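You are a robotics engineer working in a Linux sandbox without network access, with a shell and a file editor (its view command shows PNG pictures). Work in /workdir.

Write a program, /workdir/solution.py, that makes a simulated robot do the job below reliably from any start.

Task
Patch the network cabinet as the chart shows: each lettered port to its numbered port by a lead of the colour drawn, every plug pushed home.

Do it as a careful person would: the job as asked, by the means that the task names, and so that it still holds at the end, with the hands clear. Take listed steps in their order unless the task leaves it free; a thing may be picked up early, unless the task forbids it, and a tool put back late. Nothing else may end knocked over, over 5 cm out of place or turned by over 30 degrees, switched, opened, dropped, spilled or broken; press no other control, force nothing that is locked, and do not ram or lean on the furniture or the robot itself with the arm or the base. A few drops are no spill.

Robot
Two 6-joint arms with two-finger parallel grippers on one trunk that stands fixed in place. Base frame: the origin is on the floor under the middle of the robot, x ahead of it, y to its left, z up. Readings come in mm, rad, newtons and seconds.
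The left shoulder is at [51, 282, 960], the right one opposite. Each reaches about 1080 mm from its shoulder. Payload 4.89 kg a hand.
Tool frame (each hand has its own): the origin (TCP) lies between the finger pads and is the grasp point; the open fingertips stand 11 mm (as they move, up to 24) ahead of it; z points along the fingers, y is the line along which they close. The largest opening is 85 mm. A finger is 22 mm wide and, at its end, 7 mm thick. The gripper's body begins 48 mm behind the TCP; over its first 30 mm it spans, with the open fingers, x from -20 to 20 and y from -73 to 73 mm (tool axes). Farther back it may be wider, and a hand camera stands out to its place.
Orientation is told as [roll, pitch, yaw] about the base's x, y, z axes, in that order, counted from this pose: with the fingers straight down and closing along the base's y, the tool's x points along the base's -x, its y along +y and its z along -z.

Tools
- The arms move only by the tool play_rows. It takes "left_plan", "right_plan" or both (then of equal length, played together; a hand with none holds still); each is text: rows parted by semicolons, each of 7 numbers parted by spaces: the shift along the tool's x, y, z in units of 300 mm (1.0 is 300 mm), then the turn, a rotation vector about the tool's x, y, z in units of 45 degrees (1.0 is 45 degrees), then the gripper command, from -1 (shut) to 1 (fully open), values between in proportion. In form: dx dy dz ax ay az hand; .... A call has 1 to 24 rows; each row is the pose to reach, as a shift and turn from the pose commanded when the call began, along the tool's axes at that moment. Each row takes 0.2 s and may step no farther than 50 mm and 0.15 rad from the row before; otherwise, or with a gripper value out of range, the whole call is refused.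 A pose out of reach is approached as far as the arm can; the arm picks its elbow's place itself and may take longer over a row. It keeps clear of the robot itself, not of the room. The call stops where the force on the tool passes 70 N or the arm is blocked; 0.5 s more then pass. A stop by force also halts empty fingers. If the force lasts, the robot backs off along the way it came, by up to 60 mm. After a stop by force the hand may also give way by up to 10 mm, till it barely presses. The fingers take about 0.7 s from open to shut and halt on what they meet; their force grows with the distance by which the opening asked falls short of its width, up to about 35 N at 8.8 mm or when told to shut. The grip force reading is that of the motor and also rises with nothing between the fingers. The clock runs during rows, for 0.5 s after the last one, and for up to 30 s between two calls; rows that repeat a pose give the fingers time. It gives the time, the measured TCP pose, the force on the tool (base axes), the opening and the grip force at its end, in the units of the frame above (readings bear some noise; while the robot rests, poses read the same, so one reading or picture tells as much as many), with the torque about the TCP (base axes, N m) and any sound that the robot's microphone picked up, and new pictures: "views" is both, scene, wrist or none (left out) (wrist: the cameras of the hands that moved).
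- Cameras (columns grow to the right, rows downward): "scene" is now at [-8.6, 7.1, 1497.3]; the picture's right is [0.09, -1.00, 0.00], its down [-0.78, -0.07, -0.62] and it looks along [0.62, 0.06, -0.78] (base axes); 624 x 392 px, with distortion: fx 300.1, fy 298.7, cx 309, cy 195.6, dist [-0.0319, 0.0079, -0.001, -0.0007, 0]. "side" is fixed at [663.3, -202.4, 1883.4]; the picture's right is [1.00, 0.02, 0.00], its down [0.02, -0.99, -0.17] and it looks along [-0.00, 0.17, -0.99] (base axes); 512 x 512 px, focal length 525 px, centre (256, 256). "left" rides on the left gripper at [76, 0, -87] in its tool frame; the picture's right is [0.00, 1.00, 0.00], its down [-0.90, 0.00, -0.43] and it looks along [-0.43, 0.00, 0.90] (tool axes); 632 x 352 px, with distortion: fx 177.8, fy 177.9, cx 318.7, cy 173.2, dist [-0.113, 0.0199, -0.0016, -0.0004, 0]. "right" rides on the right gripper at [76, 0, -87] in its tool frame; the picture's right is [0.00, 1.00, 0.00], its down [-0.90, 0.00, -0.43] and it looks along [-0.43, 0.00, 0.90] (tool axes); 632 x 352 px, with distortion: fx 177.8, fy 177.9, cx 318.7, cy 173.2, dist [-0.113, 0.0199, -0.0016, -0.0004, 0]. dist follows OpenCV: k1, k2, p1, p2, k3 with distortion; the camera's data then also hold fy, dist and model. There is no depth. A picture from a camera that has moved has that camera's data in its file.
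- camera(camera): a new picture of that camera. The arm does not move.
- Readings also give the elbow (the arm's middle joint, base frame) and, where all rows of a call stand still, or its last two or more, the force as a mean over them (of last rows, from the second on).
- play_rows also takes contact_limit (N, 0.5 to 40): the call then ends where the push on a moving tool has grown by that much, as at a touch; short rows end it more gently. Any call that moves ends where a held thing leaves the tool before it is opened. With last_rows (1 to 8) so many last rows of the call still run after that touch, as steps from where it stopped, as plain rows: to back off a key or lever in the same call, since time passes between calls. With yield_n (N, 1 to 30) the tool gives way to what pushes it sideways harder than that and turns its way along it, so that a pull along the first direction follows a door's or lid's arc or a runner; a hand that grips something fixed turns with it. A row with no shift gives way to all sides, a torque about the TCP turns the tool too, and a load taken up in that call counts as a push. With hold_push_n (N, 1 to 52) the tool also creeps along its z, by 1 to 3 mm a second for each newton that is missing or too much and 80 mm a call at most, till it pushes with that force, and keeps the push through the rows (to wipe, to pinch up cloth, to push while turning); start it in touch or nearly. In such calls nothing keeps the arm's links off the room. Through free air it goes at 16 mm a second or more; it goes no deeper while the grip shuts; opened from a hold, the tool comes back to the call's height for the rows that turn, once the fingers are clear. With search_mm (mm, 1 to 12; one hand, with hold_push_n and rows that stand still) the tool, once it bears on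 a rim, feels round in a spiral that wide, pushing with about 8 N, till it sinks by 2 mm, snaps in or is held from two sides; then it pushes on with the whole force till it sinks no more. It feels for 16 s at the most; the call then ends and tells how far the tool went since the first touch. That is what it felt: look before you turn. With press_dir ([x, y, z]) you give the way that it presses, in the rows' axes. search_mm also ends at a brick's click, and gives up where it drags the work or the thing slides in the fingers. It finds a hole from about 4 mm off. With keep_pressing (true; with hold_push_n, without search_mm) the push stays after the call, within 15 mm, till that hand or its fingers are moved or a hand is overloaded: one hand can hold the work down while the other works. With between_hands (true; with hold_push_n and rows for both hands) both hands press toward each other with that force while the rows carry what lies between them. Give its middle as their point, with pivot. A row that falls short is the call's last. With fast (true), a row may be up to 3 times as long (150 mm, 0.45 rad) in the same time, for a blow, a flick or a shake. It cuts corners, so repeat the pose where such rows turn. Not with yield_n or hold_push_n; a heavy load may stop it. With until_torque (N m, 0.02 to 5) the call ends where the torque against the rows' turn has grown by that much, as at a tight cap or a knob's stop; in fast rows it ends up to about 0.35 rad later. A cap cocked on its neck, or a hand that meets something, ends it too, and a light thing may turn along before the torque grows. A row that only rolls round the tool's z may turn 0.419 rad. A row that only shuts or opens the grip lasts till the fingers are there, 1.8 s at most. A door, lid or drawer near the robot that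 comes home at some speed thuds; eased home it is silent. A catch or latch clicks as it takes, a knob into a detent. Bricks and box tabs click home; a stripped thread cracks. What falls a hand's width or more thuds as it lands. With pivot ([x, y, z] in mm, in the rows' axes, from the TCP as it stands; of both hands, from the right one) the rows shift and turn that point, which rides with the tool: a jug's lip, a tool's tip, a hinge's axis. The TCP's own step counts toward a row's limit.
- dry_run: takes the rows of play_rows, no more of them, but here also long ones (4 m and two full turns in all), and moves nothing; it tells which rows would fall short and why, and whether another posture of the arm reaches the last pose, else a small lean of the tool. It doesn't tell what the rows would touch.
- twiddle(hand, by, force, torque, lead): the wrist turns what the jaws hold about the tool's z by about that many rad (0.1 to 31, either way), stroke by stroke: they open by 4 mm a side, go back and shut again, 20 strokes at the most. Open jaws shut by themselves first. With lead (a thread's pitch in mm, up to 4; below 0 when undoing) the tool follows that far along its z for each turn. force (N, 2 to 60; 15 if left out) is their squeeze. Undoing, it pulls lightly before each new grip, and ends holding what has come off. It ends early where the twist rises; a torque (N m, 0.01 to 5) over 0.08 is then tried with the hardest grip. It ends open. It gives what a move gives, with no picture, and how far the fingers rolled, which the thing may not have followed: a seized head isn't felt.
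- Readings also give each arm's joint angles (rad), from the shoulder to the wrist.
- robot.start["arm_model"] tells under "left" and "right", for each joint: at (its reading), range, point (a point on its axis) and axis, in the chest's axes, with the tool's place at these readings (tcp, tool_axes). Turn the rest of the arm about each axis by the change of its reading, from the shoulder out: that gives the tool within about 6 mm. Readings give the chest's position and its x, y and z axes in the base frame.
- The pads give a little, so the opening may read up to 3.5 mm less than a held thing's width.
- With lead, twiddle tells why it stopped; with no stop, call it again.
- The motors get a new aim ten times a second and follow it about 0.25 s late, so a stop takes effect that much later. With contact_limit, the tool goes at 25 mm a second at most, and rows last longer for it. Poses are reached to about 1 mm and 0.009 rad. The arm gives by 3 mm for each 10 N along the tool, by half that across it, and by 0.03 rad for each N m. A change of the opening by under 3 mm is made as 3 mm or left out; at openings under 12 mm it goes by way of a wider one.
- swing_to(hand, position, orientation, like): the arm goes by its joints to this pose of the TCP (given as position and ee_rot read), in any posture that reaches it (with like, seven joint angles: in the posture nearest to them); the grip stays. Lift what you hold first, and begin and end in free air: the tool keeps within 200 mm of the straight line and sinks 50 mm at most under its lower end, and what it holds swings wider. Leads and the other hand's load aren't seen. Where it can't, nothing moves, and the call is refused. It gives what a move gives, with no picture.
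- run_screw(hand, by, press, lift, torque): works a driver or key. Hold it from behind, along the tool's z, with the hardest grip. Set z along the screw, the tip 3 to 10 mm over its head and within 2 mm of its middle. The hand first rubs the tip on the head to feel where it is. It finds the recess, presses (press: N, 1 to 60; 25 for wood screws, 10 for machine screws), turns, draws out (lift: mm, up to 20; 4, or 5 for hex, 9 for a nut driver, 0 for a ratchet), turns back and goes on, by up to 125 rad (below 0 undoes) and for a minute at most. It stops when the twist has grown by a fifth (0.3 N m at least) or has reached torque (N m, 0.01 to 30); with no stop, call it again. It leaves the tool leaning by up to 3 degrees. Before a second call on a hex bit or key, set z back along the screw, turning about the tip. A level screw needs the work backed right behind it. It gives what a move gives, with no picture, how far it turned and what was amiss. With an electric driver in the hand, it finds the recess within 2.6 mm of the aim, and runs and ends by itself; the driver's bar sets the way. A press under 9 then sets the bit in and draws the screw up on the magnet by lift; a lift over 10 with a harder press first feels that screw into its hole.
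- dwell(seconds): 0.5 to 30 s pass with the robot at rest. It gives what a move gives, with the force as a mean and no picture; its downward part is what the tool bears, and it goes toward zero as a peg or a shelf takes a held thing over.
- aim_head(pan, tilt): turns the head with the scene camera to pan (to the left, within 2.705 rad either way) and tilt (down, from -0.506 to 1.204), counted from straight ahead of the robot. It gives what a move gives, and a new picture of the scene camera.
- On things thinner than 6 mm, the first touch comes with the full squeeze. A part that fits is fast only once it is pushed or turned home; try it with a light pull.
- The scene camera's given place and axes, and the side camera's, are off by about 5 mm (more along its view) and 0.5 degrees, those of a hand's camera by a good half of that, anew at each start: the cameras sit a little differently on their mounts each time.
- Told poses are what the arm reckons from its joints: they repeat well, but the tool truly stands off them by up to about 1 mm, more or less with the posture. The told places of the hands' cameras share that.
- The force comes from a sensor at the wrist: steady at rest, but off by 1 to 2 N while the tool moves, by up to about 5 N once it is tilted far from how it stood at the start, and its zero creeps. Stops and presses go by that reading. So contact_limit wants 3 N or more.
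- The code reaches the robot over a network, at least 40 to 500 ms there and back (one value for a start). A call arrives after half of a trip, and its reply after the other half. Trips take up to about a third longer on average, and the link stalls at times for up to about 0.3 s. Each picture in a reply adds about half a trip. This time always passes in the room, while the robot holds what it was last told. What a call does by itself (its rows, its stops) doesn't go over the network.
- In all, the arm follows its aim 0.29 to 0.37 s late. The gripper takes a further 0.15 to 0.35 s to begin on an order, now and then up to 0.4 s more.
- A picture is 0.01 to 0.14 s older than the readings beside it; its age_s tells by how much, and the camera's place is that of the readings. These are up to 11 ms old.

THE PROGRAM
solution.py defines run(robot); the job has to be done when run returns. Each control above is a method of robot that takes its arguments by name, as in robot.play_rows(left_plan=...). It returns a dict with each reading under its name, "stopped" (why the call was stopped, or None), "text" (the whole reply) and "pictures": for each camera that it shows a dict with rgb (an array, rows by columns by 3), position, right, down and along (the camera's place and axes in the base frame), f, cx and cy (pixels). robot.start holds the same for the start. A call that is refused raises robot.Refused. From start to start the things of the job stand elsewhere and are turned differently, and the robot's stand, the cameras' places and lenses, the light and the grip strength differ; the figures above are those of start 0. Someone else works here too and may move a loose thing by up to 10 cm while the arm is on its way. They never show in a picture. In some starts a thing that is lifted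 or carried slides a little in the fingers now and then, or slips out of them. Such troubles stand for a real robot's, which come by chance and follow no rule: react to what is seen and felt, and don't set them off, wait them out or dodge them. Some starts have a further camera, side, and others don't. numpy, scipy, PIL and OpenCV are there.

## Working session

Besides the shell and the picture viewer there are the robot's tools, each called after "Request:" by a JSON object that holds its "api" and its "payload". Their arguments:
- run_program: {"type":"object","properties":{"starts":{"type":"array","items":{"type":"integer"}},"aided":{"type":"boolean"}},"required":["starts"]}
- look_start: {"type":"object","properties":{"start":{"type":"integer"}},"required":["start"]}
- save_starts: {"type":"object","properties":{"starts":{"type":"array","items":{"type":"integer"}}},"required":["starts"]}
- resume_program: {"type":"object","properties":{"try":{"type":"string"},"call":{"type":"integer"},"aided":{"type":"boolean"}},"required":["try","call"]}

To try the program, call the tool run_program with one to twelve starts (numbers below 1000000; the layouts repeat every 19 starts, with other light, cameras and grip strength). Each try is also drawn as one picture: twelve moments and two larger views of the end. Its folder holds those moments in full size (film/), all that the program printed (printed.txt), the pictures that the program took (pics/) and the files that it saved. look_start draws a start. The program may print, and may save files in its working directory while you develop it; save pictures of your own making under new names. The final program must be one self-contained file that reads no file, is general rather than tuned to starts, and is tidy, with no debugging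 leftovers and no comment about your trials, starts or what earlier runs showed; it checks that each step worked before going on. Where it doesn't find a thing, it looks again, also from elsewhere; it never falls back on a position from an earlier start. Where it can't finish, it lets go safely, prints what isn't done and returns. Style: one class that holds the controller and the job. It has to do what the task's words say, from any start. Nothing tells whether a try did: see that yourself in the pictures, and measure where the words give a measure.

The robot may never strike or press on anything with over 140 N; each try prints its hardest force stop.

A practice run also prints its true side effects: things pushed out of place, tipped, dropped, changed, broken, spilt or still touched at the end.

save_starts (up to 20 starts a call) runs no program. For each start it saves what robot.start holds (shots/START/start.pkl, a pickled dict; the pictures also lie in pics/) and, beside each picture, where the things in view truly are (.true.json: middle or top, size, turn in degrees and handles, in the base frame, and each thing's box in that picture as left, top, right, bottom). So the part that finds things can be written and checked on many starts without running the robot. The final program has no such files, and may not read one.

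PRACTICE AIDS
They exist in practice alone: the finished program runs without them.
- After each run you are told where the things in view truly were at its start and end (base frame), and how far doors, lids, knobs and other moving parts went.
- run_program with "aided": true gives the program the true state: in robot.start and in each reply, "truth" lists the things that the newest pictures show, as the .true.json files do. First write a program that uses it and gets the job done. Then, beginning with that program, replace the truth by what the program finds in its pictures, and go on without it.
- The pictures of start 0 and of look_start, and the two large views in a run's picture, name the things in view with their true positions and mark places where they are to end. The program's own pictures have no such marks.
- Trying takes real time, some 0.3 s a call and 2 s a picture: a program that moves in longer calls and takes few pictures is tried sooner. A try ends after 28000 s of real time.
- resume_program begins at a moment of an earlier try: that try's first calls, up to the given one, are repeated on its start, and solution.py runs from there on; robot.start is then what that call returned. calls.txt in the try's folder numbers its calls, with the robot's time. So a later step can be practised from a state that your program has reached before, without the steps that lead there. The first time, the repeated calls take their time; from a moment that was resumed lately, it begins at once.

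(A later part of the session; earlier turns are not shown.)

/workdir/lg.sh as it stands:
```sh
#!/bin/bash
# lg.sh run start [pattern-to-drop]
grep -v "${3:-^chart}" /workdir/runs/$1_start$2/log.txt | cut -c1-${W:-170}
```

```bash
cd /workdir && g(){ W=135 ./lg.sh 009 $1 'chart\|track\|inhand\|pic #' | sed 's/stopped in row .* at \[/at [/' ; }; echo 34; g 34 | head -40; echo 33; g 33 | grep -B2 -A1 search | head -24; echo 30;  g 30 | grep -B4 -A3 'search\|heard'; grep -h 'stop None\|!! stop [^s]' runs/009_start2[08]/log.txt | cut -c1-400 | head -3
```

```text
34
cabinet [626.98   6.51 743.34] 1.4599249957831892 [ 1.17  1.72 -1.92  0.    0.   -0.  ]
survey [4 4 2 4] [(0, -60, 194), (0, -18, 214), (0, 157, -228), (0, 198, -237), (1, -82, -125), (1, -54, -92), (1, 55, 263), (1, 98, 27
plan [(2, -1), (3, -1), (4, -1), (5, -1), (6, -1), (7, -1), (1, 1), (0, 1)]
LOWER 2 blue -1 37.2
  cand [-148.25  198.77] 0.97 side 1.0 direct True True crowd 0.15
  cand [-174.72   56.97] 0.98 side 1.0 direct True True crowd 0.01
  cand [-131.65   67.8 ] 0.93 side -1.0 direct True True crowd 0.01
  fit [-130.95   67.77    4.23] [ 0.02 -0.01 -1.32] 0.21 crowd [0. 0. 0. 0. 0. 0.]
  grip 14.0 along -4.0 [-3.79 -0.05 21.17] 0.15 True [-0.24  0.38  0.7 ]
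  landed -11 -1 -0.06 1.0 0.1
  landed -44 102 -0.24 1.0 0.0
  push -2:0 1:0 2:8 2:11 [ 1.64 -0.5  -0.58] [-11.31  -0.55   1.8 ] False
  !! stop at [-25.91  45.49  54.36] off [ 0.36  7.56 -0.88]
  search [ 4.65 -0.34 -2.96] None
  push 5:1 5:9 5:15 5:20 5:22 5:26 5:29 6:34 [ 5.53 -0.61 -2.84] [-34.07  -0.37   2.5 ] False
  !! stop at [-61.39 -56.06  42.66] off [ 0.78  0.32 14.66]
LOWER 2 blue -1 174.3
  cand [-51.12 -57.37] 1.0 side -1.0 direct True True crowd 0.14
  fit [-57.2  -57.14   7.82] [-0.02 -0.    0.38] 0.85 crowd [0.05 0.03 0.03 0.1  0.02 0.  ]
  !! stop at [-65.58 -60.85  35.96] off [ 0.87 -1.96  9.89]
  grip 0.0 along -4.0 [-4.58  0.27 30.99] 0.15 True [-0.32 -0.74  0.8 ]
LOWER 2 blue -1 197.6
  cand [-148.14  199.34] 1.0 side 1.0 direct True True crowd 0.01
  cand [-105.07  210.17] 0.99 side -1.0 direct True True crowd 0.02
  fit [-105.06  210.67    5.39] [ 0.   -0.02 -1.28] 0.23 crowd [0. 0. 0. 0. 0. 0.]
  grip 14.0 along -4.0 [-3.91 -0.05 20.69] 0.15 True [-0.3  -0.03  0.1 ]
  landed -10 1 0.11 0.99 0.22
  landed -50 98 -0.06 0.91 0.3
  landed -89 105 -0.24 0.76 0.23
  !! stop at [-62.29 -85.03  39.36] off [ 0.36 -0.1  11.36]
LOWER 2 blue -1 305.0
  cand [-46.08 -36.72] 1.0 side -1.0 direct True True crowd 0.01
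  cand [-48.06 -73.17] 0.91 side -1.0 direct True True crowd 0.56
  cand [ -52.91 -119.99] 0.86 side 1.0 direct True True crowd 0.43
  fit [-47.26 -36.71   5.38] [0.02 0.03 0.04] 0.14 crowd [0. 0. 0. 0. 0. 0.]
  grip 14.0 along -4.0 [-3.97 -0.14 20.59] 0.15 True [-0.42 -0.75  0.2 ]
  landed -11 2 0.11 1.0 0.22
  landed -48 101 -0.24 1.0 0.01
  push -2:0 1:0 4:2 6:3 8:6 9:10 10:13 13:11 [12.6  -0.52  0.08] [-10.68   0.12  -0.3 ] True
UPPER 8 382.4
33
  push -2:0 -0:3 0:14 [ 0.05  0.63 -0.39] [-14.14   0.36   3.2 ] False
  !! stop at [-21.32  43.7   55.75] off [9.71 8.01 0.5 ]
  search [10.47 -1.59 -0.17] None
  push 10:-0 11:8 13:8 [12.97 -1.64  0.11] [-8.27  0.34  1.8 ] True
--
  push -2:0 1:3 1:12 [ 0.64  0.14 -0.14] [-11.91  -1.49   1.3 ] False
  !! stop at [ 42.94 102.01 111.35] off [10.13  6.13  1.1 ]
  search [ 8.59 -2.87 -0.14] None
  push 9:-0 9:9 11:10 13:9 [12.83 -2.74 -0.11] [-9.19  0.3   1.1 ] True
--
  push -2:0 0:1 0:10 0:19 [ 0.16  0.18 -0.23] [-18.52   0.46   1.9 ] False
  !! stop at [-24.1  102.19  55.05] off [ 9.    5.2  -0.62]
  search [ 6.68 -2.74 -2.35] None
  push 7:0 7:10 7:16 7:19 8:20 11:16 12:15 13:17 [13.27 -2.64 -0.63] [-17.4   -0.12   2.9 ] True
--
  push -2:-0 1:-0 2:7 2:14 [ 1.94 -0.2  -0.42] [-13.78   0.59   2.7 ] False
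  !! stop at [ 42.28  72.32 111.35] off [10.    6.59  0.86]
  search [ 8.93 -2.69 -0.32] None
  push 9:-1 9:9 10:14 11:14 11:18 14:14 [13.83 -2.88 -0.35] [-14.09  -0.81  -1.2 ] True
--
  push -3:0 -0:3 -0:14 [-0.05  0.07  0.02] [-13.85   0.38   3.  ] False
  !! stop at [-21.28  12.75  55.95] off [10.32  7.52  0.32]
  search [ 9.25 -2.61 -1.5 ] None
  push 9:-0 9:8 9:15 11:15 12:15 [12.13 -2.77 -1.31] [-14.65  -0.52   1.8 ] True
30
  landed -31 -1 2.77 0.79 0.13
  landed -41 114 -0.19 1.0 0.0
  push -2:1 1:2 1:9 1:16 [ 1.3  -0.56 -0.59] [-15.75  -0.25   0.2 ] False
  !! stop at [-28.92  44.16  53.04] off [ 1.6   5.02 -1.96]
  search [ 2.86 -0.88 -2.8 ] None
  !! stop at [-62.73 -54.9   36.64] off [ 0.26 -0.09  8.64]
LOWER 2 blue -1 266.3
  cand [-52.78 -53.33] 0.91 side -1.0 direct True True crowd 0.01
--
  fit [  -5.64 -217.17    4.77] [-0.06 -0.04  1.67] 0.19 crowd [0. 0. 0. 0. 0. 0.]
  grip 13.9 along -4.0 [-4.04 -0.56 20.99] 0.15 True [0.48 0.18 1.4 ]
  landed -66 4 0.68 0.9 0.32
  landed -33 -1 2.77 0.5 0.1
  heard thud
LOWER 4 green -1 604.3
  cand [-63.98 -43.17] 0.99 side 1.0 direct True True crowd 0.0
  cand [ -55.07 -112.63] 0.99 side -1.0 direct True True crowd 0.0
  !! stop t: 639.6
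  !! stop t: 698.8
  !! stop t: 325.2
```

```bash
cd /workdir && ls && wc -l src/*.py
```

```text
build.sh
cabs.pkl
crop.py
dev.py
devsol.py
dl.py
ex.py
final.py
fit.pkl
lg.sh
lib0.py
mont.py
pics
pk.py
plugs.pkl
pm.py
prr.py
runs
shots
sm.py
solution.py
src
start0
t1.py
t10.py
t11.py
t2.py
t3.py
t4.py
t5.py
t6.py
t7.py
t8.py
t9.py
tri.py
v
vis.py
   55 src/p0_head.py
  117 src/p1_geom.py
   66 src/p2_chart.py
   47 src/p3_cab.py
   66 src/p4_ports.py
  159 src/p5_plugs.py
   82 src/p6_arm.py
  540 src/p9_job.py
 1132 total
```

```bash
cd /workdir && cat src/p0_head.py src/p1_geom.py
```

```text
"""Patch a network cabinet as its chart shows.

The head camera reads the chart.  The right hand's camera finds the cabinet, its ports and the
leads, and the right hand plugs the leads in one by one, lower port first.  Lengths are in mm.
"""
from itertools import combinations, product
from types import SimpleNamespace

import cv2
import numpy as np
from scipy import ndimage
from scipy.optimize import least_squares, linear_sum_assignment
from scipy.spatial.transform import Rotation

COLOURS = ("red", "green", "blue", "yellow")
RED, GREEN, BLUE, YELLOW = range(4)
TINT_RAMPS = ((0.22, 0.52), (0.12, 0.38), (0.08, 0.38), (0.30, 0.54))
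LETTERS = "ABCDEFGH"
UP = np.array([0.0, 0.0, 1.0])
TOOL_DOWN = np.diag([-1.0, 1.0, -1.0])
ELBOW = 3
RIGHT_BASE = np.array([60.0, -420.0, 960.0])
CAMERA_SEAT = np.array([76.0, 0.0, -87.0])
USUAL_BENCH_HEIGHT = 745.0      # only seeds the search; the bench is then measured

# The cabinet's frame: origin on the bench under the middle of the lower face, x into the
# cabinet, y along the rows toward port 1, z up.  Ports 0-7 are numbered, 8-15 lettered.
PITCH = 30.0
PORTS = np.array([[back, (3.5 - column) * PITCH, height]
                  for back, height in ((0.0, 35.0), (65.0, 90.0)) for column in range(8)])
SWITCH_BOX = np.array([[0.0, -150.0, 0.0], [65.0, 150.0, 63.0]])
PANEL_BOX = np.array([[65.0, -155.0, 0.0], [160.0, 155.0, 123.0]])

# A plug's frame: origin in the middle of its coloured boot, x toward its pale nose, z up.
BOOT = np.array([[-12.0, -6.5, -5.6], [12.0, 6.5, 5.6]])
NOSE = np.array([[12.0, -5.9, -4.0], [25.0, 5.9, 4.0]])
RELIEF = np.array([[x, r * np.cos(a), r * np.sin(a)] for x, r in ((-12, 4.8), (-26, 2.2))
                   for a in np.arange(8) * np.pi / 4])
PLUG_BOX = np.array([[-18.0, -7.0, -6.0], [25.0, 7.0, 6.0]])

# The hand in the tool's frame, as (depth along the fingers, half thickness, half width).
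FINGERTIP = 24.0
HAND_SHAPE = ((22, 11, 21), (5, 11, 23), (-12, 11, 30), (-30, 15, 44), (-48, 20, 53), (-80, 24, 69),
              (-100, 38, 50), (-140, 45, 45))
GRIP_PLACES = (-4.0, 6.0, 19.0, -20.0, -36.0, -60.0)    # along a plug; the first suits a port
SNUG, NARROW, WIDE = 20.0, 26.0, 85.0         # openings: among cables, round a plug, for looking

CARRY_HEIGHT = 420.0            # a lead that is held this high hangs clear of everything
HOME_DEPTH = 13.5               # how deep a plug's tip goes into a port
SURVEY_SPOTS = ((-90, 270), (120, 270), (-100, 0), (-90, -230), (130, -210))
FURTHER_SPOTS = ((220, -130), (200, 100), (20, 380), (-200, 150), (-200, -130), (20, -350))

# Where the chart's lines bend, from the letters' patches (0) to the legend's swatches (1).
LINE_TOP, LINE_FOOT = 0.085, 0.455


# ---------------------------------------------------------------- geometry and pictures

def turn(axis, angle):
    return Rotation.from_euler(axis, angle).as_matrix()


def wrap(angle):
    return (angle + np.pi) % (2 * np.pi) - np.pi


def heading_of(vector):
    return np.arctan2(vector[1], vector[0])


def ramp(value, low, high):
    return np.clip((value - low) / (high - low), 0.0, 1.0)


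def grid(xs, ys, zs):
    return np.array(np.meshgrid(xs, ys, zs, indexing="ij"), float).reshape(3, -1).T


def corners(box):
    return grid(*box.T)


def in_base(frame, points):
    """Points of a frame (origin, axes) in the base frame."""
    return frame[0] + np.asarray(points, float) @ frame[1].T


def in_frame(frame, points):
    return (np.asarray(points, float) - frame[0]) @ frame[1]


def nudged(pose, change):
    """A pose shifted along, and then turned about, its own axes."""
    change = np.r_[change, np.zeros(3)]
    return in_base(pose, change[:3]), pose[1] @ cv2.Rodrigues(change[3:6])[0]


def angle_between(one, other):
    return np.linalg.norm(cv2.Rodrigues(one[1].T @ other[1])[0])


def raised(pose, height):
    return pose[0] + height * UP, pose[1]


def tool_axes(heading, lean=0.0, roll=0.0):
    """Fingers down, the camera looking along the heading, fingertips leaning that way and left."""
    return turn("z", heading) @ turn("x", roll) @ turn("y", -lean) @ TOOL_DOWN


def make_view(picture, mount=np.zeros(6)):
    """A picture with its camera model and soft colour masks; mount corrects the camera's seat."""
    u, _, vt = np.linalg.svd(np.array([picture[k] for k in ("right", "down", "along")], float))
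    rgb = np.asarray(picture["rgb"], np.float32)
    r, g, b = np.moveaxis(rgb, 2, 0)
    level = rgb.max(2) + 10
    tints = np.array([r - np.maximum(g, b) - 0.5 * np.maximum(g - b, 0), g - np.maximum(r, b),
                      b - np.maximum(r, g), np.minimum(r, g) - b]) / level
    masks = np.array([ramp(tint, *limits) for tint, limits in zip(tints, TINT_RAMPS)])
    white = rgb.min(2)
    pale = ramp(white / (cv2.medianBlur(white.astype(np.uint8), 45) + 5.0), 1.03, 1.25)
    view = SimpleNamespace(
        told=(np.array(picture["position"], float), u @ vt), rgb=rgb, tints=tints, masks=masks, pale=pale,
        K=np.array([[picture["f"], 0, picture["cx"]],
                    [0, picture.get("fy", picture["f"]), picture["cy"]], [0, 0, 1.0]]),
        dist=np.array(picture.get("dist", np.zeros(5)), float))
    return seated(view, mount)


def seated(view, mount):
    """The view with its camera shifted and turned by mount, in the camera's own axes."""
    position, axes = view.told
    view.position = position + mount[:3] @ axes
    view.axes = Rotation.from_rotvec(mount[3:]).as_matrix() @ axes
    return view


def project(view, points):
    local = (np.asarray(points, float) - view.position) @ view.axes.T
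    depth = np.maximum(local[..., 2], 1e-3)
    x, y = np.clip(local[..., 0] / depth, -4, 4), np.clip(local[..., 1] / depth, -4, 4)
    k1, k2, p1, p2, k3 = view.dist
    r2 = x * x + y * y
    gain = np.maximum(1 + r2 * (k1 + r2 * (k2 + r2 * k3)), 0.5)
    column = x * gain + 2 * p1 * x * y + p2 * (r2 + 2 * x * x)
    row = y * gain + p1 * (r2 + 2 * y * y) + 2 * p2 * x * y
    return np.stack([column, row], -1) * np.diag(view.K)[:2] + view.K[:2, 2]


def on_level(view, pixels, height):
    """Where the rays through the pixels meet a horizontal plane."""
    flat = cv2.undistortPointsIter(np.asarray(pixels, float).reshape(-1, 1, 2), view.K, view.dist,
                                   None, None, (cv2.TERM_CRITERIA_COUNT, 30, 0)).reshape(-1, 2)
    rays = np.c_[flat, np.ones(len(flat))] @ view.axes
    return view.position + rays * ((height - view.position[2]) / np.minimum(rays[:, 2:], -1e-3))


def sample(image, pixels, outside=0.0):
    return ndimage.map_coordinates(image, [pixels[..., 1], pixels[..., 0]], order=1, cval=outside)


def peaks(image, size, least):
    """Pixels (column, row) of the local maxima, the highest first."""
    rows, columns = np.nonzero((image >= ndimage.maximum_filter(image, size)) & (image > least))
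    order = np.argsort(-image[rows, columns])
    return np.c_[columns, rows][order].astype(float)


def placed(points, origins, headings):
    """The points of a level model at each origin and heading: origins x headings x points x 3."""
    return origins[:, None, None] + np.einsum("hij,pj->hpi", turn("z", headings[:, None]), points)
```

```bash
cd /workdir && cat src/p9_job.py
```

```text
# ---------------------------------------------------------------- the controller and the job

class Patcher:
    def __init__(self, robot):
        self.robot = robot
        self.reading = robot.start
        self.arm = make_arm_model(robot.start, "right")
        self.aim = {hand: self.pose(hand) for hand in ("left", "right")}
        self.opening = {"left": WIDE, "right": WIDE}
        self.mount = np.zeros(6)
        self.cabinet = None
        self.held = None        # the held plug's frame in the tool's
        self.loose = []         # the plugs that were last seen on the bench
        self.tried = []         # the places where the fingers have closed
        self.filled = {}        # port: colour of the plug that is home in it

    # ------------------------------------------------------------ moving and sensing

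    def pose(self, hand="right"):
        angles = self.reading[hand + "_ee_rot"]
        return np.array(self.reading[hand + "_position"], float), turn("xyz", angles) @ TOOL_DOWN

    def force(self):
        return np.array(self.reading["right_force"], float) @ self.cabinet[1]

    def snapped(self):
        return "snap" in str(self.reading.get("heard"))

    def play(self, poses, hand="right", pressing=False, **options):
        """Play one call's rows and keep track of the commanded pose; False if they weren't finished."""
        position, axes = self.aim[hand]
        rows = [[*(p - position) @ axes / 300, *Rotation.from_matrix(axes.T @ a).as_rotvec() / (np.pi / 4),
                 self.opening[hand] / 42.5 - 1] for p, a in poses]
        plan = ";".join(" ".join(f"{value:.5f}" for value in row) for row in rows)
        self.reading = self.robot.play_rows(**{hand + "_plan": plan}, **options)
        measured, asked = self.pose(hand), poses[-1]
        if "left the tool" in str(self.reading["stopped"]):
            self.held = None
        if self.reading.get("heard") and not self.snapped(): log('  heard', self.reading["heard"])  # DEV
        if self.reading["stopped"] or np.linalg.norm(measured[0] - asked[0]) > 20 or angle_between(measured, asked) > 0.2:
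            log('  !! stop', str(self.reading["stopped"] or self.reading["text"][:250])[:250 if not self.reading["stopped"] else 70], 'at', self.cabinet and in_frame(self.cabinet, measured[0]), 'off', measured[0] - asked[0])  # DEV
            self.aim[hand] = measured
            return False
        self.aim[hand] = asked if pressing else between(asked, measured, 0.4)
        return True

    def move(self, *waypoints, step=48.0, hand="right", **options):
        poses = path_rows([self.aim[hand], *waypoints], step)
        while poses:
            poses = path_rows([self.aim[hand], poses[0]], min(1.5 * step, 48.0)) + poses[1:]
            if not self.play(poses[:24], hand, **options):
                return False
            poses = poses[24:]
        return True

    def set_opening(self, width):
        self.opening["right"] = width
        self.play([self.aim["right"]])

    def look(self):
        _v = self.robot.camera(camera="right"); log('  pic', picname(), in_frame(self.cabinet, self.pose()[0]).round()); return make_view(_v["pictures"]["right"], self.mount)  # DEV
        return make_view(self.robot.camera(camera="right")["pictures"]["right"], self.mount)

    def reaches(self, *poses, bend=0.2):
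        """Whether the arm reaches all the poses with its elbow still bent so far."""
        solutions = (solve_arm(self.arm, self.arm.at, *pose) for pose in poses)
        return all(joints is not None and joints[ELBOW] >= bend for joints in solutions)

    def height(self, pose):
        return pose[0][2] - self.cabinet[0][2]

    def lifted(self, pose, height):
        return raised(pose, max(height - self.height(pose), 0))

    def route(self, start, end):
        """Waypoints from one pose to another, drawn toward the shoulder as far as reach demands."""
        for distance in range(0, 300, 30):
            inner = [drawn_in(start, distance), drawn_in(end, distance)]
            if self.reaches(*path_rows(inner, 100), inner[0], bend=0.35):
                break
        return inner

    def travel(self, target):
        """Go to a pose, by way of a height that is clear of the cabinet and its loops."""
        over = [self.lifted(pose, 200) for pose in (self.aim["right"], target)]
        way = [self.lifted(self.aim["right"], 130), *self.route(*over), self.lifted(target, 130), target]
        return self.move(*way)

    def look_at(self, spot, heading=None, distance=300.0):
        """A picture of a spot of the bench, in the cabinet's frame, from as steeply as the arm allows."""
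        point = in_base(self.cabinet, [*spot[:2], 0])
        for lean in np.arange(0, 0.9, 0.1):
            axes = tool_axes(heading_of(point - RIGHT_BASE) if heading is None else heading, lean)
            pose = self.lifted((point - axes @ (CAMERA_SEAT + distance * np.array([-0.14, 0, 1])), axes), 170)
            if self.reaches(pose, bend=0.5):
                break
        self.opening["right"] = WIDE
        self.travel(self.route(pose, pose)[0])
        return self.look()

    # ------------------------------------------------------------ the chart and the cabinet

    def learn_chart(self):
        """Park the left arm out of the way, and read the chart till two pictures agree."""
        readings = [read_chart(make_view(self.robot.start["pictures"]["scene"]))]
        position, axes = self.pose("left")
        self.move((np.r_[position[:2], 1250], axes), hand="left")
        for park in ([340, 430, 1380], [420, 420, 1350], [280, 520, 1380]):
            self.move((np.array(park, float), axes), hand="left")
            for pan, tilt in ((0.6, 0.75), (0.8, 0.65), (0.45, 0.6), (0.2, 0.8), (-0.4, 0.7)):
                chart = read_chart(make_view(self.robot.aim_head(pan=pan, tilt=tilt)["pictures"]["scene"]))
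                log('chart', picname('scene'), park, pan, chart is not None, readings[0] is not None)  # DEV
                if chart and chart in readings:
                    return chart
                readings.append(chart)
        return next(filter(None, readings), None)

    def facing(self):
        return heading_of(self.cabinet[1][:, 0])

    def open_ports(self):
        return [port for port in range(len(PORTS)) if port not in self.filled]

    def measure_cabinet(self):
        """Refine the cabinet's rough frame from four pictures of its open ports."""
        along, height = np.mean(PORTS[self.open_ports(), 1]), 60 if self.filled else 0
        views = []
        self.opening["right"] = WIDE
        for camera, skew, lean in (([-150, 0, 190], 0, 0.1), ([-170, -70, 135], 0.5, 0.55),
                                   ([-170, 0, 125], 0, 0.6), ([-170, 70, 135], -0.5, 0.55)):
            axes = tool_axes(self.facing() + skew, lean)
            pose = in_base(self.cabinet, np.add(camera, [0, along, height])) - axes @ CAMERA_SEAT, axes
            self.move(pose) if views else self.travel(pose)
            views.append(self.look())
        fit = fit_cabinet(views, self.cabinet, self.open_ports(), self.mount)
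        if fit:
            self.cabinet, self.mount = fit
            log('cabinet', self.cabinet[0], self.facing(), self.mount); dump('cab.pkl', fit)  # DEV
        return bool(fit)

    def locate_cabinet(self, views):
        """Find the cabinet in the given pictures, else in new ones from the head, and measure it."""
        bench = self.cabinet[0][2] if self.cabinet else USUAL_BENCH_HEIGHT
        for pan, tilt in ((0.1, 0.85), (0.4, 0.8), (-0.3, 0.8), (0.0, 0.6), (0.0, 1.0)):
            rough = views and find_cabinet(views, bench)
            if rough:
                self.cabinet = rough[0], turn("z", rough[1])
                if self.measure_cabinet():
                    return True
                self.withdraw()
            views = [make_view(self.robot.aim_head(pan=pan, tilt=tilt)["pictures"]["scene"])]
        return False

    def follow_cabinet(self, view):
        """Bring the cabinet's frame up to date; False if its open ports aren't where they should be."""
        ports = self.open_ports()
        frame, agreeing = track_cabinet(view, self.cabinet, ports)
        slide = np.abs(in_frame(self.cabinet, in_base(frame, PORTS[ports])) - PORTS[ports]).max(0)
        log('  track', agreeing, 'of', len(ports), in_frame(self.cabinet, frame[0]), round(heading_of(self.cabinet[1].T @ frame[1][:, 0]), 3))  # DEV
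        if agreeing >= max(0.3 * len(ports), 1) and (slide[0] > 2.5 or slide[1] > 1.2):
            self.cabinet = frame
        return agreeing >= 0.3 * len(ports) - 1

    def withdraw(self):
        """Take the right hand up and out of the head's view of the bench."""
        self.opening["right"] = WIDE
        self.travel((np.array([480.0, -380.0, self.cabinet[0][2] + 400]), tool_axes(0.3)))

    # ------------------------------------------------------------ finding plugs

    def local(self, plug):
        return in_frame(self.cabinet, plug.pose[0])

    def seated_plug(self, port):
        return in_base(self.cabinet, PORTS[port] + [HOME_DEPTH - NOSE[1, 0], 0, 0]), self.cabinet[1]

    def plugs_in(self, view, colour):
        """The loose plugs of a colour in a picture, leaving out those that are home in a port."""
        seated = [PORTS[port] + [[-34, -6, -5], [0, 6, 5]] for port in self.filled if self.filled[port] == colour]
        return [plug for plug in find_plugs(view, self.cabinet, colour)
                if not behind(view, self.cabinet, plug.pose[0], seated)]

    def survey(self, spots):
        """Note the loose plugs; only what lies at the same place in two pictures counts."""
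        views = [self.look_at(spot) for spot in spots]
        seen = [plug for view in views for colour in range(len(COLOURS)) for plug in self.plugs_in(view, colour)]
        self.loose = distinct([plug for plug in seen
                               if any(other.view is not plug.view and same_plug(plug, other) for other in seen)])
        log('survey', np.bincount([p.colour for p in self.loose], minlength=4), sorted((p.colour, *self.local(p)[:2].round().astype(int).tolist()) for p in self.loose))  # DEV

    def remoteness(self, plug, link):
        """How far a plug lies from where the link's loop will stand."""
        return np.linalg.norm(self.local(plug) - [-70, PORTS[link.lower, 1] + 50 * link.side, 0])

    def plan(self, chart):
        """Order the links so that the filled ports form one growing block whose loops cover no loose lead.

        A link's side is the one of its lower port on which the bench is still free of loops.
        """
        def ordered(steps):
            numbers = [steps.count(1)]
            for side in steps:
                numbers.append(min(numbers) - 1 if side > 0 else max(numbers) + 1)
            return [SimpleNamespace(lower=number, upper=8 + letter, colour=colour, side=side)
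                    for wanted, side in zip(numbers, (-1, *steps))
                    for letter, number, colour in chart if number == wanted]

        def clutter(links):
            waiting, total = self.loose, 0.0
            for link in links:
                used = sorted((plug for plug in waiting if plug.colour == link.colour),
                              key=lambda plug: self.remoteness(plug, link))[:2]
                waiting = [plug for plug in waiting if all(plug is not other for other in used)]
                for x, y, _ in map(self.local, waiting):
                    beside = (y - PORTS[link.lower, 1]) * link.side
                    total += (-190 < x < 0) * (5 * (-70 < beside < 90) + (90 <= beside < 170))
                total += 0.6 * (link.side > 0)
            return total

        return min(map(ordered, product((-1, 1), repeat=len(chart) - 1)), key=clutter)

    def tries_near(self, point, within):
        return sum(np.linalg.norm(point - place) < within for place in self.tried)

    def choose_plug(self, link):
        """The best plug to begin a link with, preferring the lead that lies most in the way."""
        def priority(plug):
            return self.remoteness(plug, link) / 200 + self.tries_near(plug.pose[0], 25)

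        def cost(plug):
            pose, direct = self.grasp(plug)
            log('  cand', self.local(plug)[:2], round(plug.score, 2), 'side', plug.side, 'direct', pose is not None, direct, 'crowd', round(crowding([view], plug.pose), 2))  # DEV
            return (priority(plug) + 8 * crowding([view], plug.pose) + 4 * (1 - plug.score)
                    + 20 * (pose is None) + 3 * (plug.side != link.side) + 2 * (not direct))

        surveys = [SURVEY_SPOTS, SURVEY_SPOTS + FURTHER_SPOTS]
        while True:
            known = [plug for plug in self.loose if plug.colour == link.colour]
            if not known:
                if not surveys:
                    return None
                self.survey(surveys.pop(0))
                continue
            place, axes = min(known, key=priority).pose
            view = self.look_at(in_frame(self.cabinet, place - 70 * axes[:, 0]))
            found = [plug for plug in self.plugs_in(view, link.colour) if np.linalg.norm(plug.pose[0] - place) < 140]
            self.loose = found + [plug for plug in self.loose
                                  if plug.colour != link.colour or np.linalg.norm(plug.pose[0] - place) > 135]
            for plug in found:
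                others = [other for other in found if other is not plug]
                arrivals, plug.side = follow_cable(view, self.cabinet, link.colour, plug.pose, others)
                plug.mate = others[np.argmax(arrivals)] if others else None
            if found:
                return min(found, key=cost)

    def mate_in(self, view, link):
        """The plug in a picture at the other end of the lead that runs to the link's lower port."""
        landing = [-60, PORTS[link.lower, 1] + 120 * link.side, 0]
        plugs = [plug for plug in self.plugs_in(view, link.colour)
                 if np.linalg.norm(self.local(plug) - PORTS[link.lower]) < 380]
        arrivals, _ = follow_cable(view, self.cabinet, link.colour, self.seated_plug(link.lower), plugs)
        costs = [min(-arrival, 30) + np.linalg.norm(self.local(plug) - landing) / 10 + 20 * (1 - plug.score)
                 + 40 * any(same_plug(plug, other) for other in self.loose) for plug, arrival in zip(plugs, arrivals)]
        log('  mates', [(self.local(p)[:2].round().tolist(), round(heading_of(self.cabinet[1].T @ p.pose[1][:, 0]), 2), round(p.score, 2), round(max(a, -99), 1), round(c)) for p, a, c in zip(plugs, arrivals, costs) if c < 80])  # DEV
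        return plugs[np.argmin(costs)] if plugs and min(costs) < 48 else None

    def find_mate(self, link):
        for back, beside in ((-100, 80), (-100, 190), (-190, 120), (-60, -30), (0, 180), (-170, -60)):
            view = self.look_at((back, PORTS[link.lower, 1] + beside * link.side), self.facing(), 270.0)
            self.follow_cabinet(view)
            mate = self.mate_in(view, link)
            if mate:
                return mate
        return None

    def mate_is_clear(self, view, link):
        """Whether the other plug of the held lead has come to lie on the free side, within reach."""
        for plug in self.plugs_in(view, link.colour):
            x, y, _ = self.local(plug)
            log('  landed', round(x), round((y - PORTS[link.lower, 1]) * link.side), round(heading_of(self.cabinet[1].T @ plug.pose[1][:, 0]), 2), round(plug.score, 2), round(crowding([view], plug.pose), 2))  # DEV
            if (x < -15 and 55 < (y - PORTS[link.lower, 1]) * link.side < 240 and crowding([view], plug.pose) < 0.1
                    and not any(same_plug(plug, other) for other in self.loose) and self.grasp(plug)[0]):
                return True
        return False

    # ------------------------------------------------------------ handling plugs

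    def grasp(self, plug, along=GRIP_PLACES[0]):
        """The best tool pose to grip a plug in, or None, and whether it can go into a port so."""
        heading, pitch = heading_of(plug.pose[1][:, 0]), np.arcsin(plug.pose[1][2, 0])
        ways = grid([0, -0.2, 0.2], np.arange(-0.6, 0.8, 0.075), np.arange(-0.5, 0.51, 0.1))
        relative = ways[:, 1] - pitch
        direct = (ways[:, 0] == 0) & (abs(ways[:, 2]) < 0.11) & (relative > -0.03) & (relative < 0.4)
        middle = in_base(plug.pose, [along, 0, 0])
        middle = middle + UP * max(self.cabinet[0][2] + 6 - middle[2], 0)
        for i in np.argsort(3 * abs(ways[:, 0]) + abs(relative - 0.15) + 2 * abs(ways[:, 2]) - direct):
            skew, lean, roll = ways[i]
            axes = tool_axes(heading + skew, lean, roll)
            sag = 11 * abs(np.sin(lean)) + 14 * abs(np.sin(roll))
            pose = middle - axes[:, 2] * (FINGERTIP + (sag - 5.3) / -axes[2, 2]), axes
            above = nudged(pose, [0, 0, -60])
            if (gap_to_cabinet(self.cabinet, np.vstack([hand_points(pose), hand_points(above)])) > 4
                    and self.reaches(pose, above)):
                return pose, bool(direct[i]) and along == GRIP_PLACES[0]
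        return None, False

    def examine(self, plug):
        """Look at a plug from beside and from over it.  Gives it with its exact pose, and the pictures."""
        def exposure(pose):
            x, y, _ = in_frame(self.cabinet, pose[0])
            return x - 0.5 * abs(y) + 0.1 * self.height(pose)

        pose, _ = self.grasp(plug)
        if pose is None:
            return None, []
        above = nudged(pose, [0, 0, -60])
        sides = [nudged(above, [0, side, back]) for side in (-80, 80) for back in (-25, -70)]
        sides = [side for side in sides if gap_to_cabinet(self.cabinet, hand_points(side)) > 15 and self.reaches(side)]
        self.opening["right"] = NARROW
        self.travel(min(sides, key=exposure, default=nudged(above, [0, 0, -40])))
        views = [self.look()]
        self.move(above, contact_limit=10)
        views.append(self.look())
        seen = [other for view in views for other in self.plugs_in(view, plug.colour) if same_plug(plug, other, 22)]
        if not seen:
            log('  not there')  # DEV
            return None, views
        close = min(seen, key=lambda other: np.linalg.norm(other.pose[0] - plug.pose[0]) - 300 * other.weight)
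        close.pose, misfit = fit_plug(views, plug.colour, close.pose, [5, 5, 3, 0.3, 0.2, 0.3])
        log('  fit', self.local(close), Rotation.from_matrix(self.cabinet[1].T @ close.pose[1]).as_euler('xyz'), round(misfit, 2), 'crowd', np.array([crowding(views, close.pose, a) for a in GRIP_PLACES]))  # DEV
        if self.height(close.pose) < 8.5 and abs(close.pose[1][2, 0]) < 0.09:
            close.pose = (np.r_[close.pose[0][:2], self.cabinet[0][2] + 6],
                          turn("z", heading_of(close.pose[1][:, 0])))
        return close, views

    def take(self, plug):
        """Grip a plug where the fingers have room.  True if it is held so that it can go into a port."""
        def cost(along):
            return (10 * crowding(views, close.pose, along) + 0.2 * GRIP_PLACES.index(along)
                    + (along != GRIP_PLACES[0]) + 1.5 * self.tries_near(in_base(close.pose, [along, 0, 0]), 4))

        close, views = self.examine(plug)
        ways = ((along, *self.grasp(close, along)) for along in sorted(GRIP_PLACES, key=cost)) if close else ()
        along, pose, direct = next((way for way in ways if way[1]), (0, None, False))
        if pose is None:
            self.tried.append(plug.pose[0])
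            return False
        self.opening["right"] = SNUG if crowding(views, close.pose, along) > 0.02 else NARROW
        self.move(nudged(pose, [0, 0, -25]), step=20, contact_limit=10)
        self.move(pose, step=5, contact_limit=6)
        self.set_opening(0)
        tool, width = self.pose(), self.reading["right_gripper_width"]
        place, nose = in_frame(tool, close.pose[0]), close.pose[1][:, 0] @ tool[1]
        self.held = place * [1, 0, 1], turn("y", -np.arctan2(nose[2], nose[0]))
        log('  grip', width, 'along', along, place, round(nose[2], 2), direct, self.force())  # DEV
        if not self.holding() or in_frame(tool, pose[0])[2] > 6:
            self.tried.append(in_base(close.pose, [along, 0, 0]))
            self.let_go()
        return self.holding() and direct and 13 < width < 15 and in_frame(tool, pose[0])[2] < 3

    def holding(self):
        return self.held is not None and self.reading["right_gripper_width"] > 1

    def let_go(self):
        """Open round the held plug and draw the fingers away from it."""
        self.held = None
        self.set_opening(24)
        self.move(nudged(self.aim["right"], [0, 0, -40]), step=15)

    def holding_at(self, place):
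        """The tool pose that has the held plug's boot at a place of the cabinet's frame, facing it."""
        axes = self.cabinet[1] @ self.held[1].T
        return in_base(self.cabinet, place) - axes @ self.held[0], axes

    def port_pose(self, port, shift):
        """The tool pose that has the held plug's tip at a port's mouth, plus a shift."""
        return self.holding_at(PORTS[port] + shift - [NOSE[1, 0], 0, 0])

    def tip_offset(self, port):
        tip = in_base(self.pose(), in_base(self.held, [NOSE[1, 0], 0, 0]))
        return in_frame(self.cabinet, tip) - PORTS[port]

    def carry(self, *places):
        """Take the held plug through places of the cabinet's frame; False if it catches or is lost."""
        return self.holding() and self.gently(*map(self.holding_at, places))

    def gently(self, *waypoints):
        return self.move(*waypoints, step=25, contact_limit=8) and self.holding()

    def bring_lead(self, along):
        """Lift the held lead clear, and lower it in front of the cabinet with its other plug behind."""
        for _ in range(4):
            start = self.aim["right"]
            top, end = self.route(self.lifted(start, CARRY_HEIGHT), self.holding_at([10, along, CARRY_HEIGHT]))
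            if self.gently(self.lifted(start, 70), top):
                return (self.move(end, step=30) and self.holding()
                        and self.carry([10, along, 340], [-5, along, 290], [-55, along, 180], [-55, along, 60]))
            if not self.holding():
                break
            position, axes = self.aim["right"]
            outward = (position - in_base(self.cabinet, [80, 0, 0])) * [1, 1, 0]
            self.move((position + 40 * outward / np.linalg.norm(outward), axes), step=15, contact_limit=15)
        return False

    def put_down(self):
        """Lower the held plug straight down till it rests on something, and let go."""
        if self.holding():
            self.move(raised(self.aim["right"], min(FINGERTIP + 4 - self.height(self.aim["right"]), 0)),
                      step=10, contact_limit=5)
        self.let_go()

    def slide_in_hand(self, view, colour):  # DEV
        tool = self.pose()  # DEV
        expected = in_base(tool, self.held[0]), tool[1] @ self.held[1]  # DEV
        found, misfit = fit_plug([view], colour, expected, [3, 1, 0.01, 0.001, 0.2, 0.001])  # DEV
        log('  inhand', in_frame(expected, found[0])[:2], 'tilt', round(found[1][:, 0] @ expected[1][:, 2], 3), round(misfit, 2))  # DEV

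    def push(self, port, shift, rest):
        """Push the held plug on in small steps, giving way sideways.  True once it snaps home."""
        shift = np.array(shift, float)
        _l = []  # DEV
        for _ in range(30):
            self.move(self.port_pose(port, shift), step=3, pressing=True)
            if not self.holding():
                return self.snapped()
            force, tip = self.force() - rest, self.tip_offset(port)
            _l.append(f'{tip[0]:.0f}:{-force[0]:.0f}')  # DEV
            on_rim = -force[0] > 10 and tip[0] < 3
            if self.snapped() or on_rim or -force[0] > 34 or tip[0] > HOME_DEPTH + 6:
                break
            shift += [np.interp(-force[0], [3, 12], [3.0, 1.5]), *np.clip(0.15 * force[1:], -0.5, 0.5)]
        log('  push', ' '.join(_l), tip, force, self.snapped())  # DEV
        return self.snapped()

    def plug_in(self, port):
        """Put the held plug, which is just in front of a port, home in it; else draw it back."""
        self.move(self.port_pose(port, [-6, 0, 0]), step=8, contact_limit=10)
        rest = self.force()
        if self.holding() and self.push(port, [-2, 0, 0], rest):
            return True
        if self.holding() and self.tip_offset(port)[0] < 4:
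            self.move(self.port_pose(port, [-2, 0, 0]))
            self.play([self.aim["right"]] * 2, hold_push_n=10, search_mm=5, press_dir=self.held[1][:, 0].tolist())
            self.aim["right"] = self.pose()
            log('  search', self.holding() and self.tip_offset(port), self.reading.get("heard"))  # DEV
            if self.snapped() or (self.holding() and self.tip_offset(port)[0] > 3
                                  and self.push(port, self.tip_offset(port), rest)):
                return True
        if self.holding():
            self.move(self.port_pose(port, self.tip_offset(port) * [0, 1, 1] - [25, 0, 0]), step=5)
        return False

    def seat(self, port, colour, view):
        """Plug the held plug in, and let go of it if it went home."""
        self.follow_cabinet(view)
        self.slide_in_hand(view, colour)  # DEV
        if not self.plug_in(port):
            return False
        self.filled[port] = colour
        if self.holding():
            self.move(self.port_pose(port, self.tip_offset(port)))
        self.let_go()
        return True

    # ------------------------------------------------------------ the job

    def start_lead(self, link, attempt):
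        """One go at putting a lead's first plug into the lower port."""
        plug = self.choose_plug(link)
        ready = plug is not None and self.take(plug)
        if not self.holding():
            return
        self.loose = [other for other in self.loose if other is not plug and other is not plug.mate]
        port = PORTS[link.lower]
        wrong_side = plug.side != link.side
        along = port[1] + link.side * (180 if wrong_side else 75 + 15 * (attempt % 3))
        if self.bring_lead(along) and ready and not wrong_side:
            if self.carry([-50, along, port[2]], port - [47, 0, 0]):
                view = self.look()
                if (attempt > 3 or self.mate_is_clear(view, link)) and self.seat(link.lower, link.colour, view):
                    return
            along += 25 * link.side
            if self.carry([-50, along, port[2]]):
                self.bring_lead(along)
        if self.holding():
            plug.pose = in_base(self.pose(), self.held[0]), self.pose()[1] @ self.held[1]
        self.loose.append(plug)
        self.put_down()

    def finish_lead(self, link):
        """One go at putting the other plug of the lead in the lower port into the upper port."""
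        plug = self.find_mate(link)
        ready = plug is not None and self.take(plug)
        if not self.holding():
            return
        port = PORTS[link.upper]
        if (self.gently(self.lifted(self.aim["right"], 150)) and ready
                and self.carry(port + [-70, 0, 55], port - [47, 0, 0])
                and self.seat(link.upper, link.colour, self.look())):
            return
        if self.holding():
            self.gently(self.lifted(self.aim["right"], 160))
            self.carry([-65, PORTS[link.lower, 1] + 110 * link.side, 130])
        self.put_down()

    def patch(self, link):
        for attempt in range(6):
            if link.lower not in self.filled:
                log('LOWER', link.lower, COLOURS[link.colour], link.side, self.reading["t"])  # DEV
                self.start_lead(link, attempt)
        for _ in range(6):
            if link.lower in self.filled and link.upper not in self.filled:
                log('UPPER', link.upper, self.reading["t"])  # DEV
                self.finish_lead(link)
        return link.upper in self.filled

    def work(self):
        chart = self.learn_chart()
        if not chart:
            print("Not done: the chart could not be read.")
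            return
        pictures = self.robot.start["pictures"]
        if not self.locate_cabinet([make_view(pictures[name]) for name in ("scene", "right", "left")]):
            print("Not done: the cabinet could not be found.")
            return
        self.robot.aim_head(pan=0.0, tilt=0.85)  # DEV
        self.survey(SURVEY_SPOTS)
        log('plan', [(l.lower, l.side) for l in self.plan(chart)])  # DEV
        for link in self.plan(chart):
            if not self.patch(link):
                print(f"Not done: {LETTERS[link.upper - 8]} to {link.lower + 1} ({COLOURS[link.colour]}).")
                break  # DEV
        self.look_at([-60, 0], self.facing(), 260)  # DEV
        self.withdraw()
        print(len(self.filled), self.reading["t"])  # DEV


def run(robot):
    Patcher(robot).work()
```

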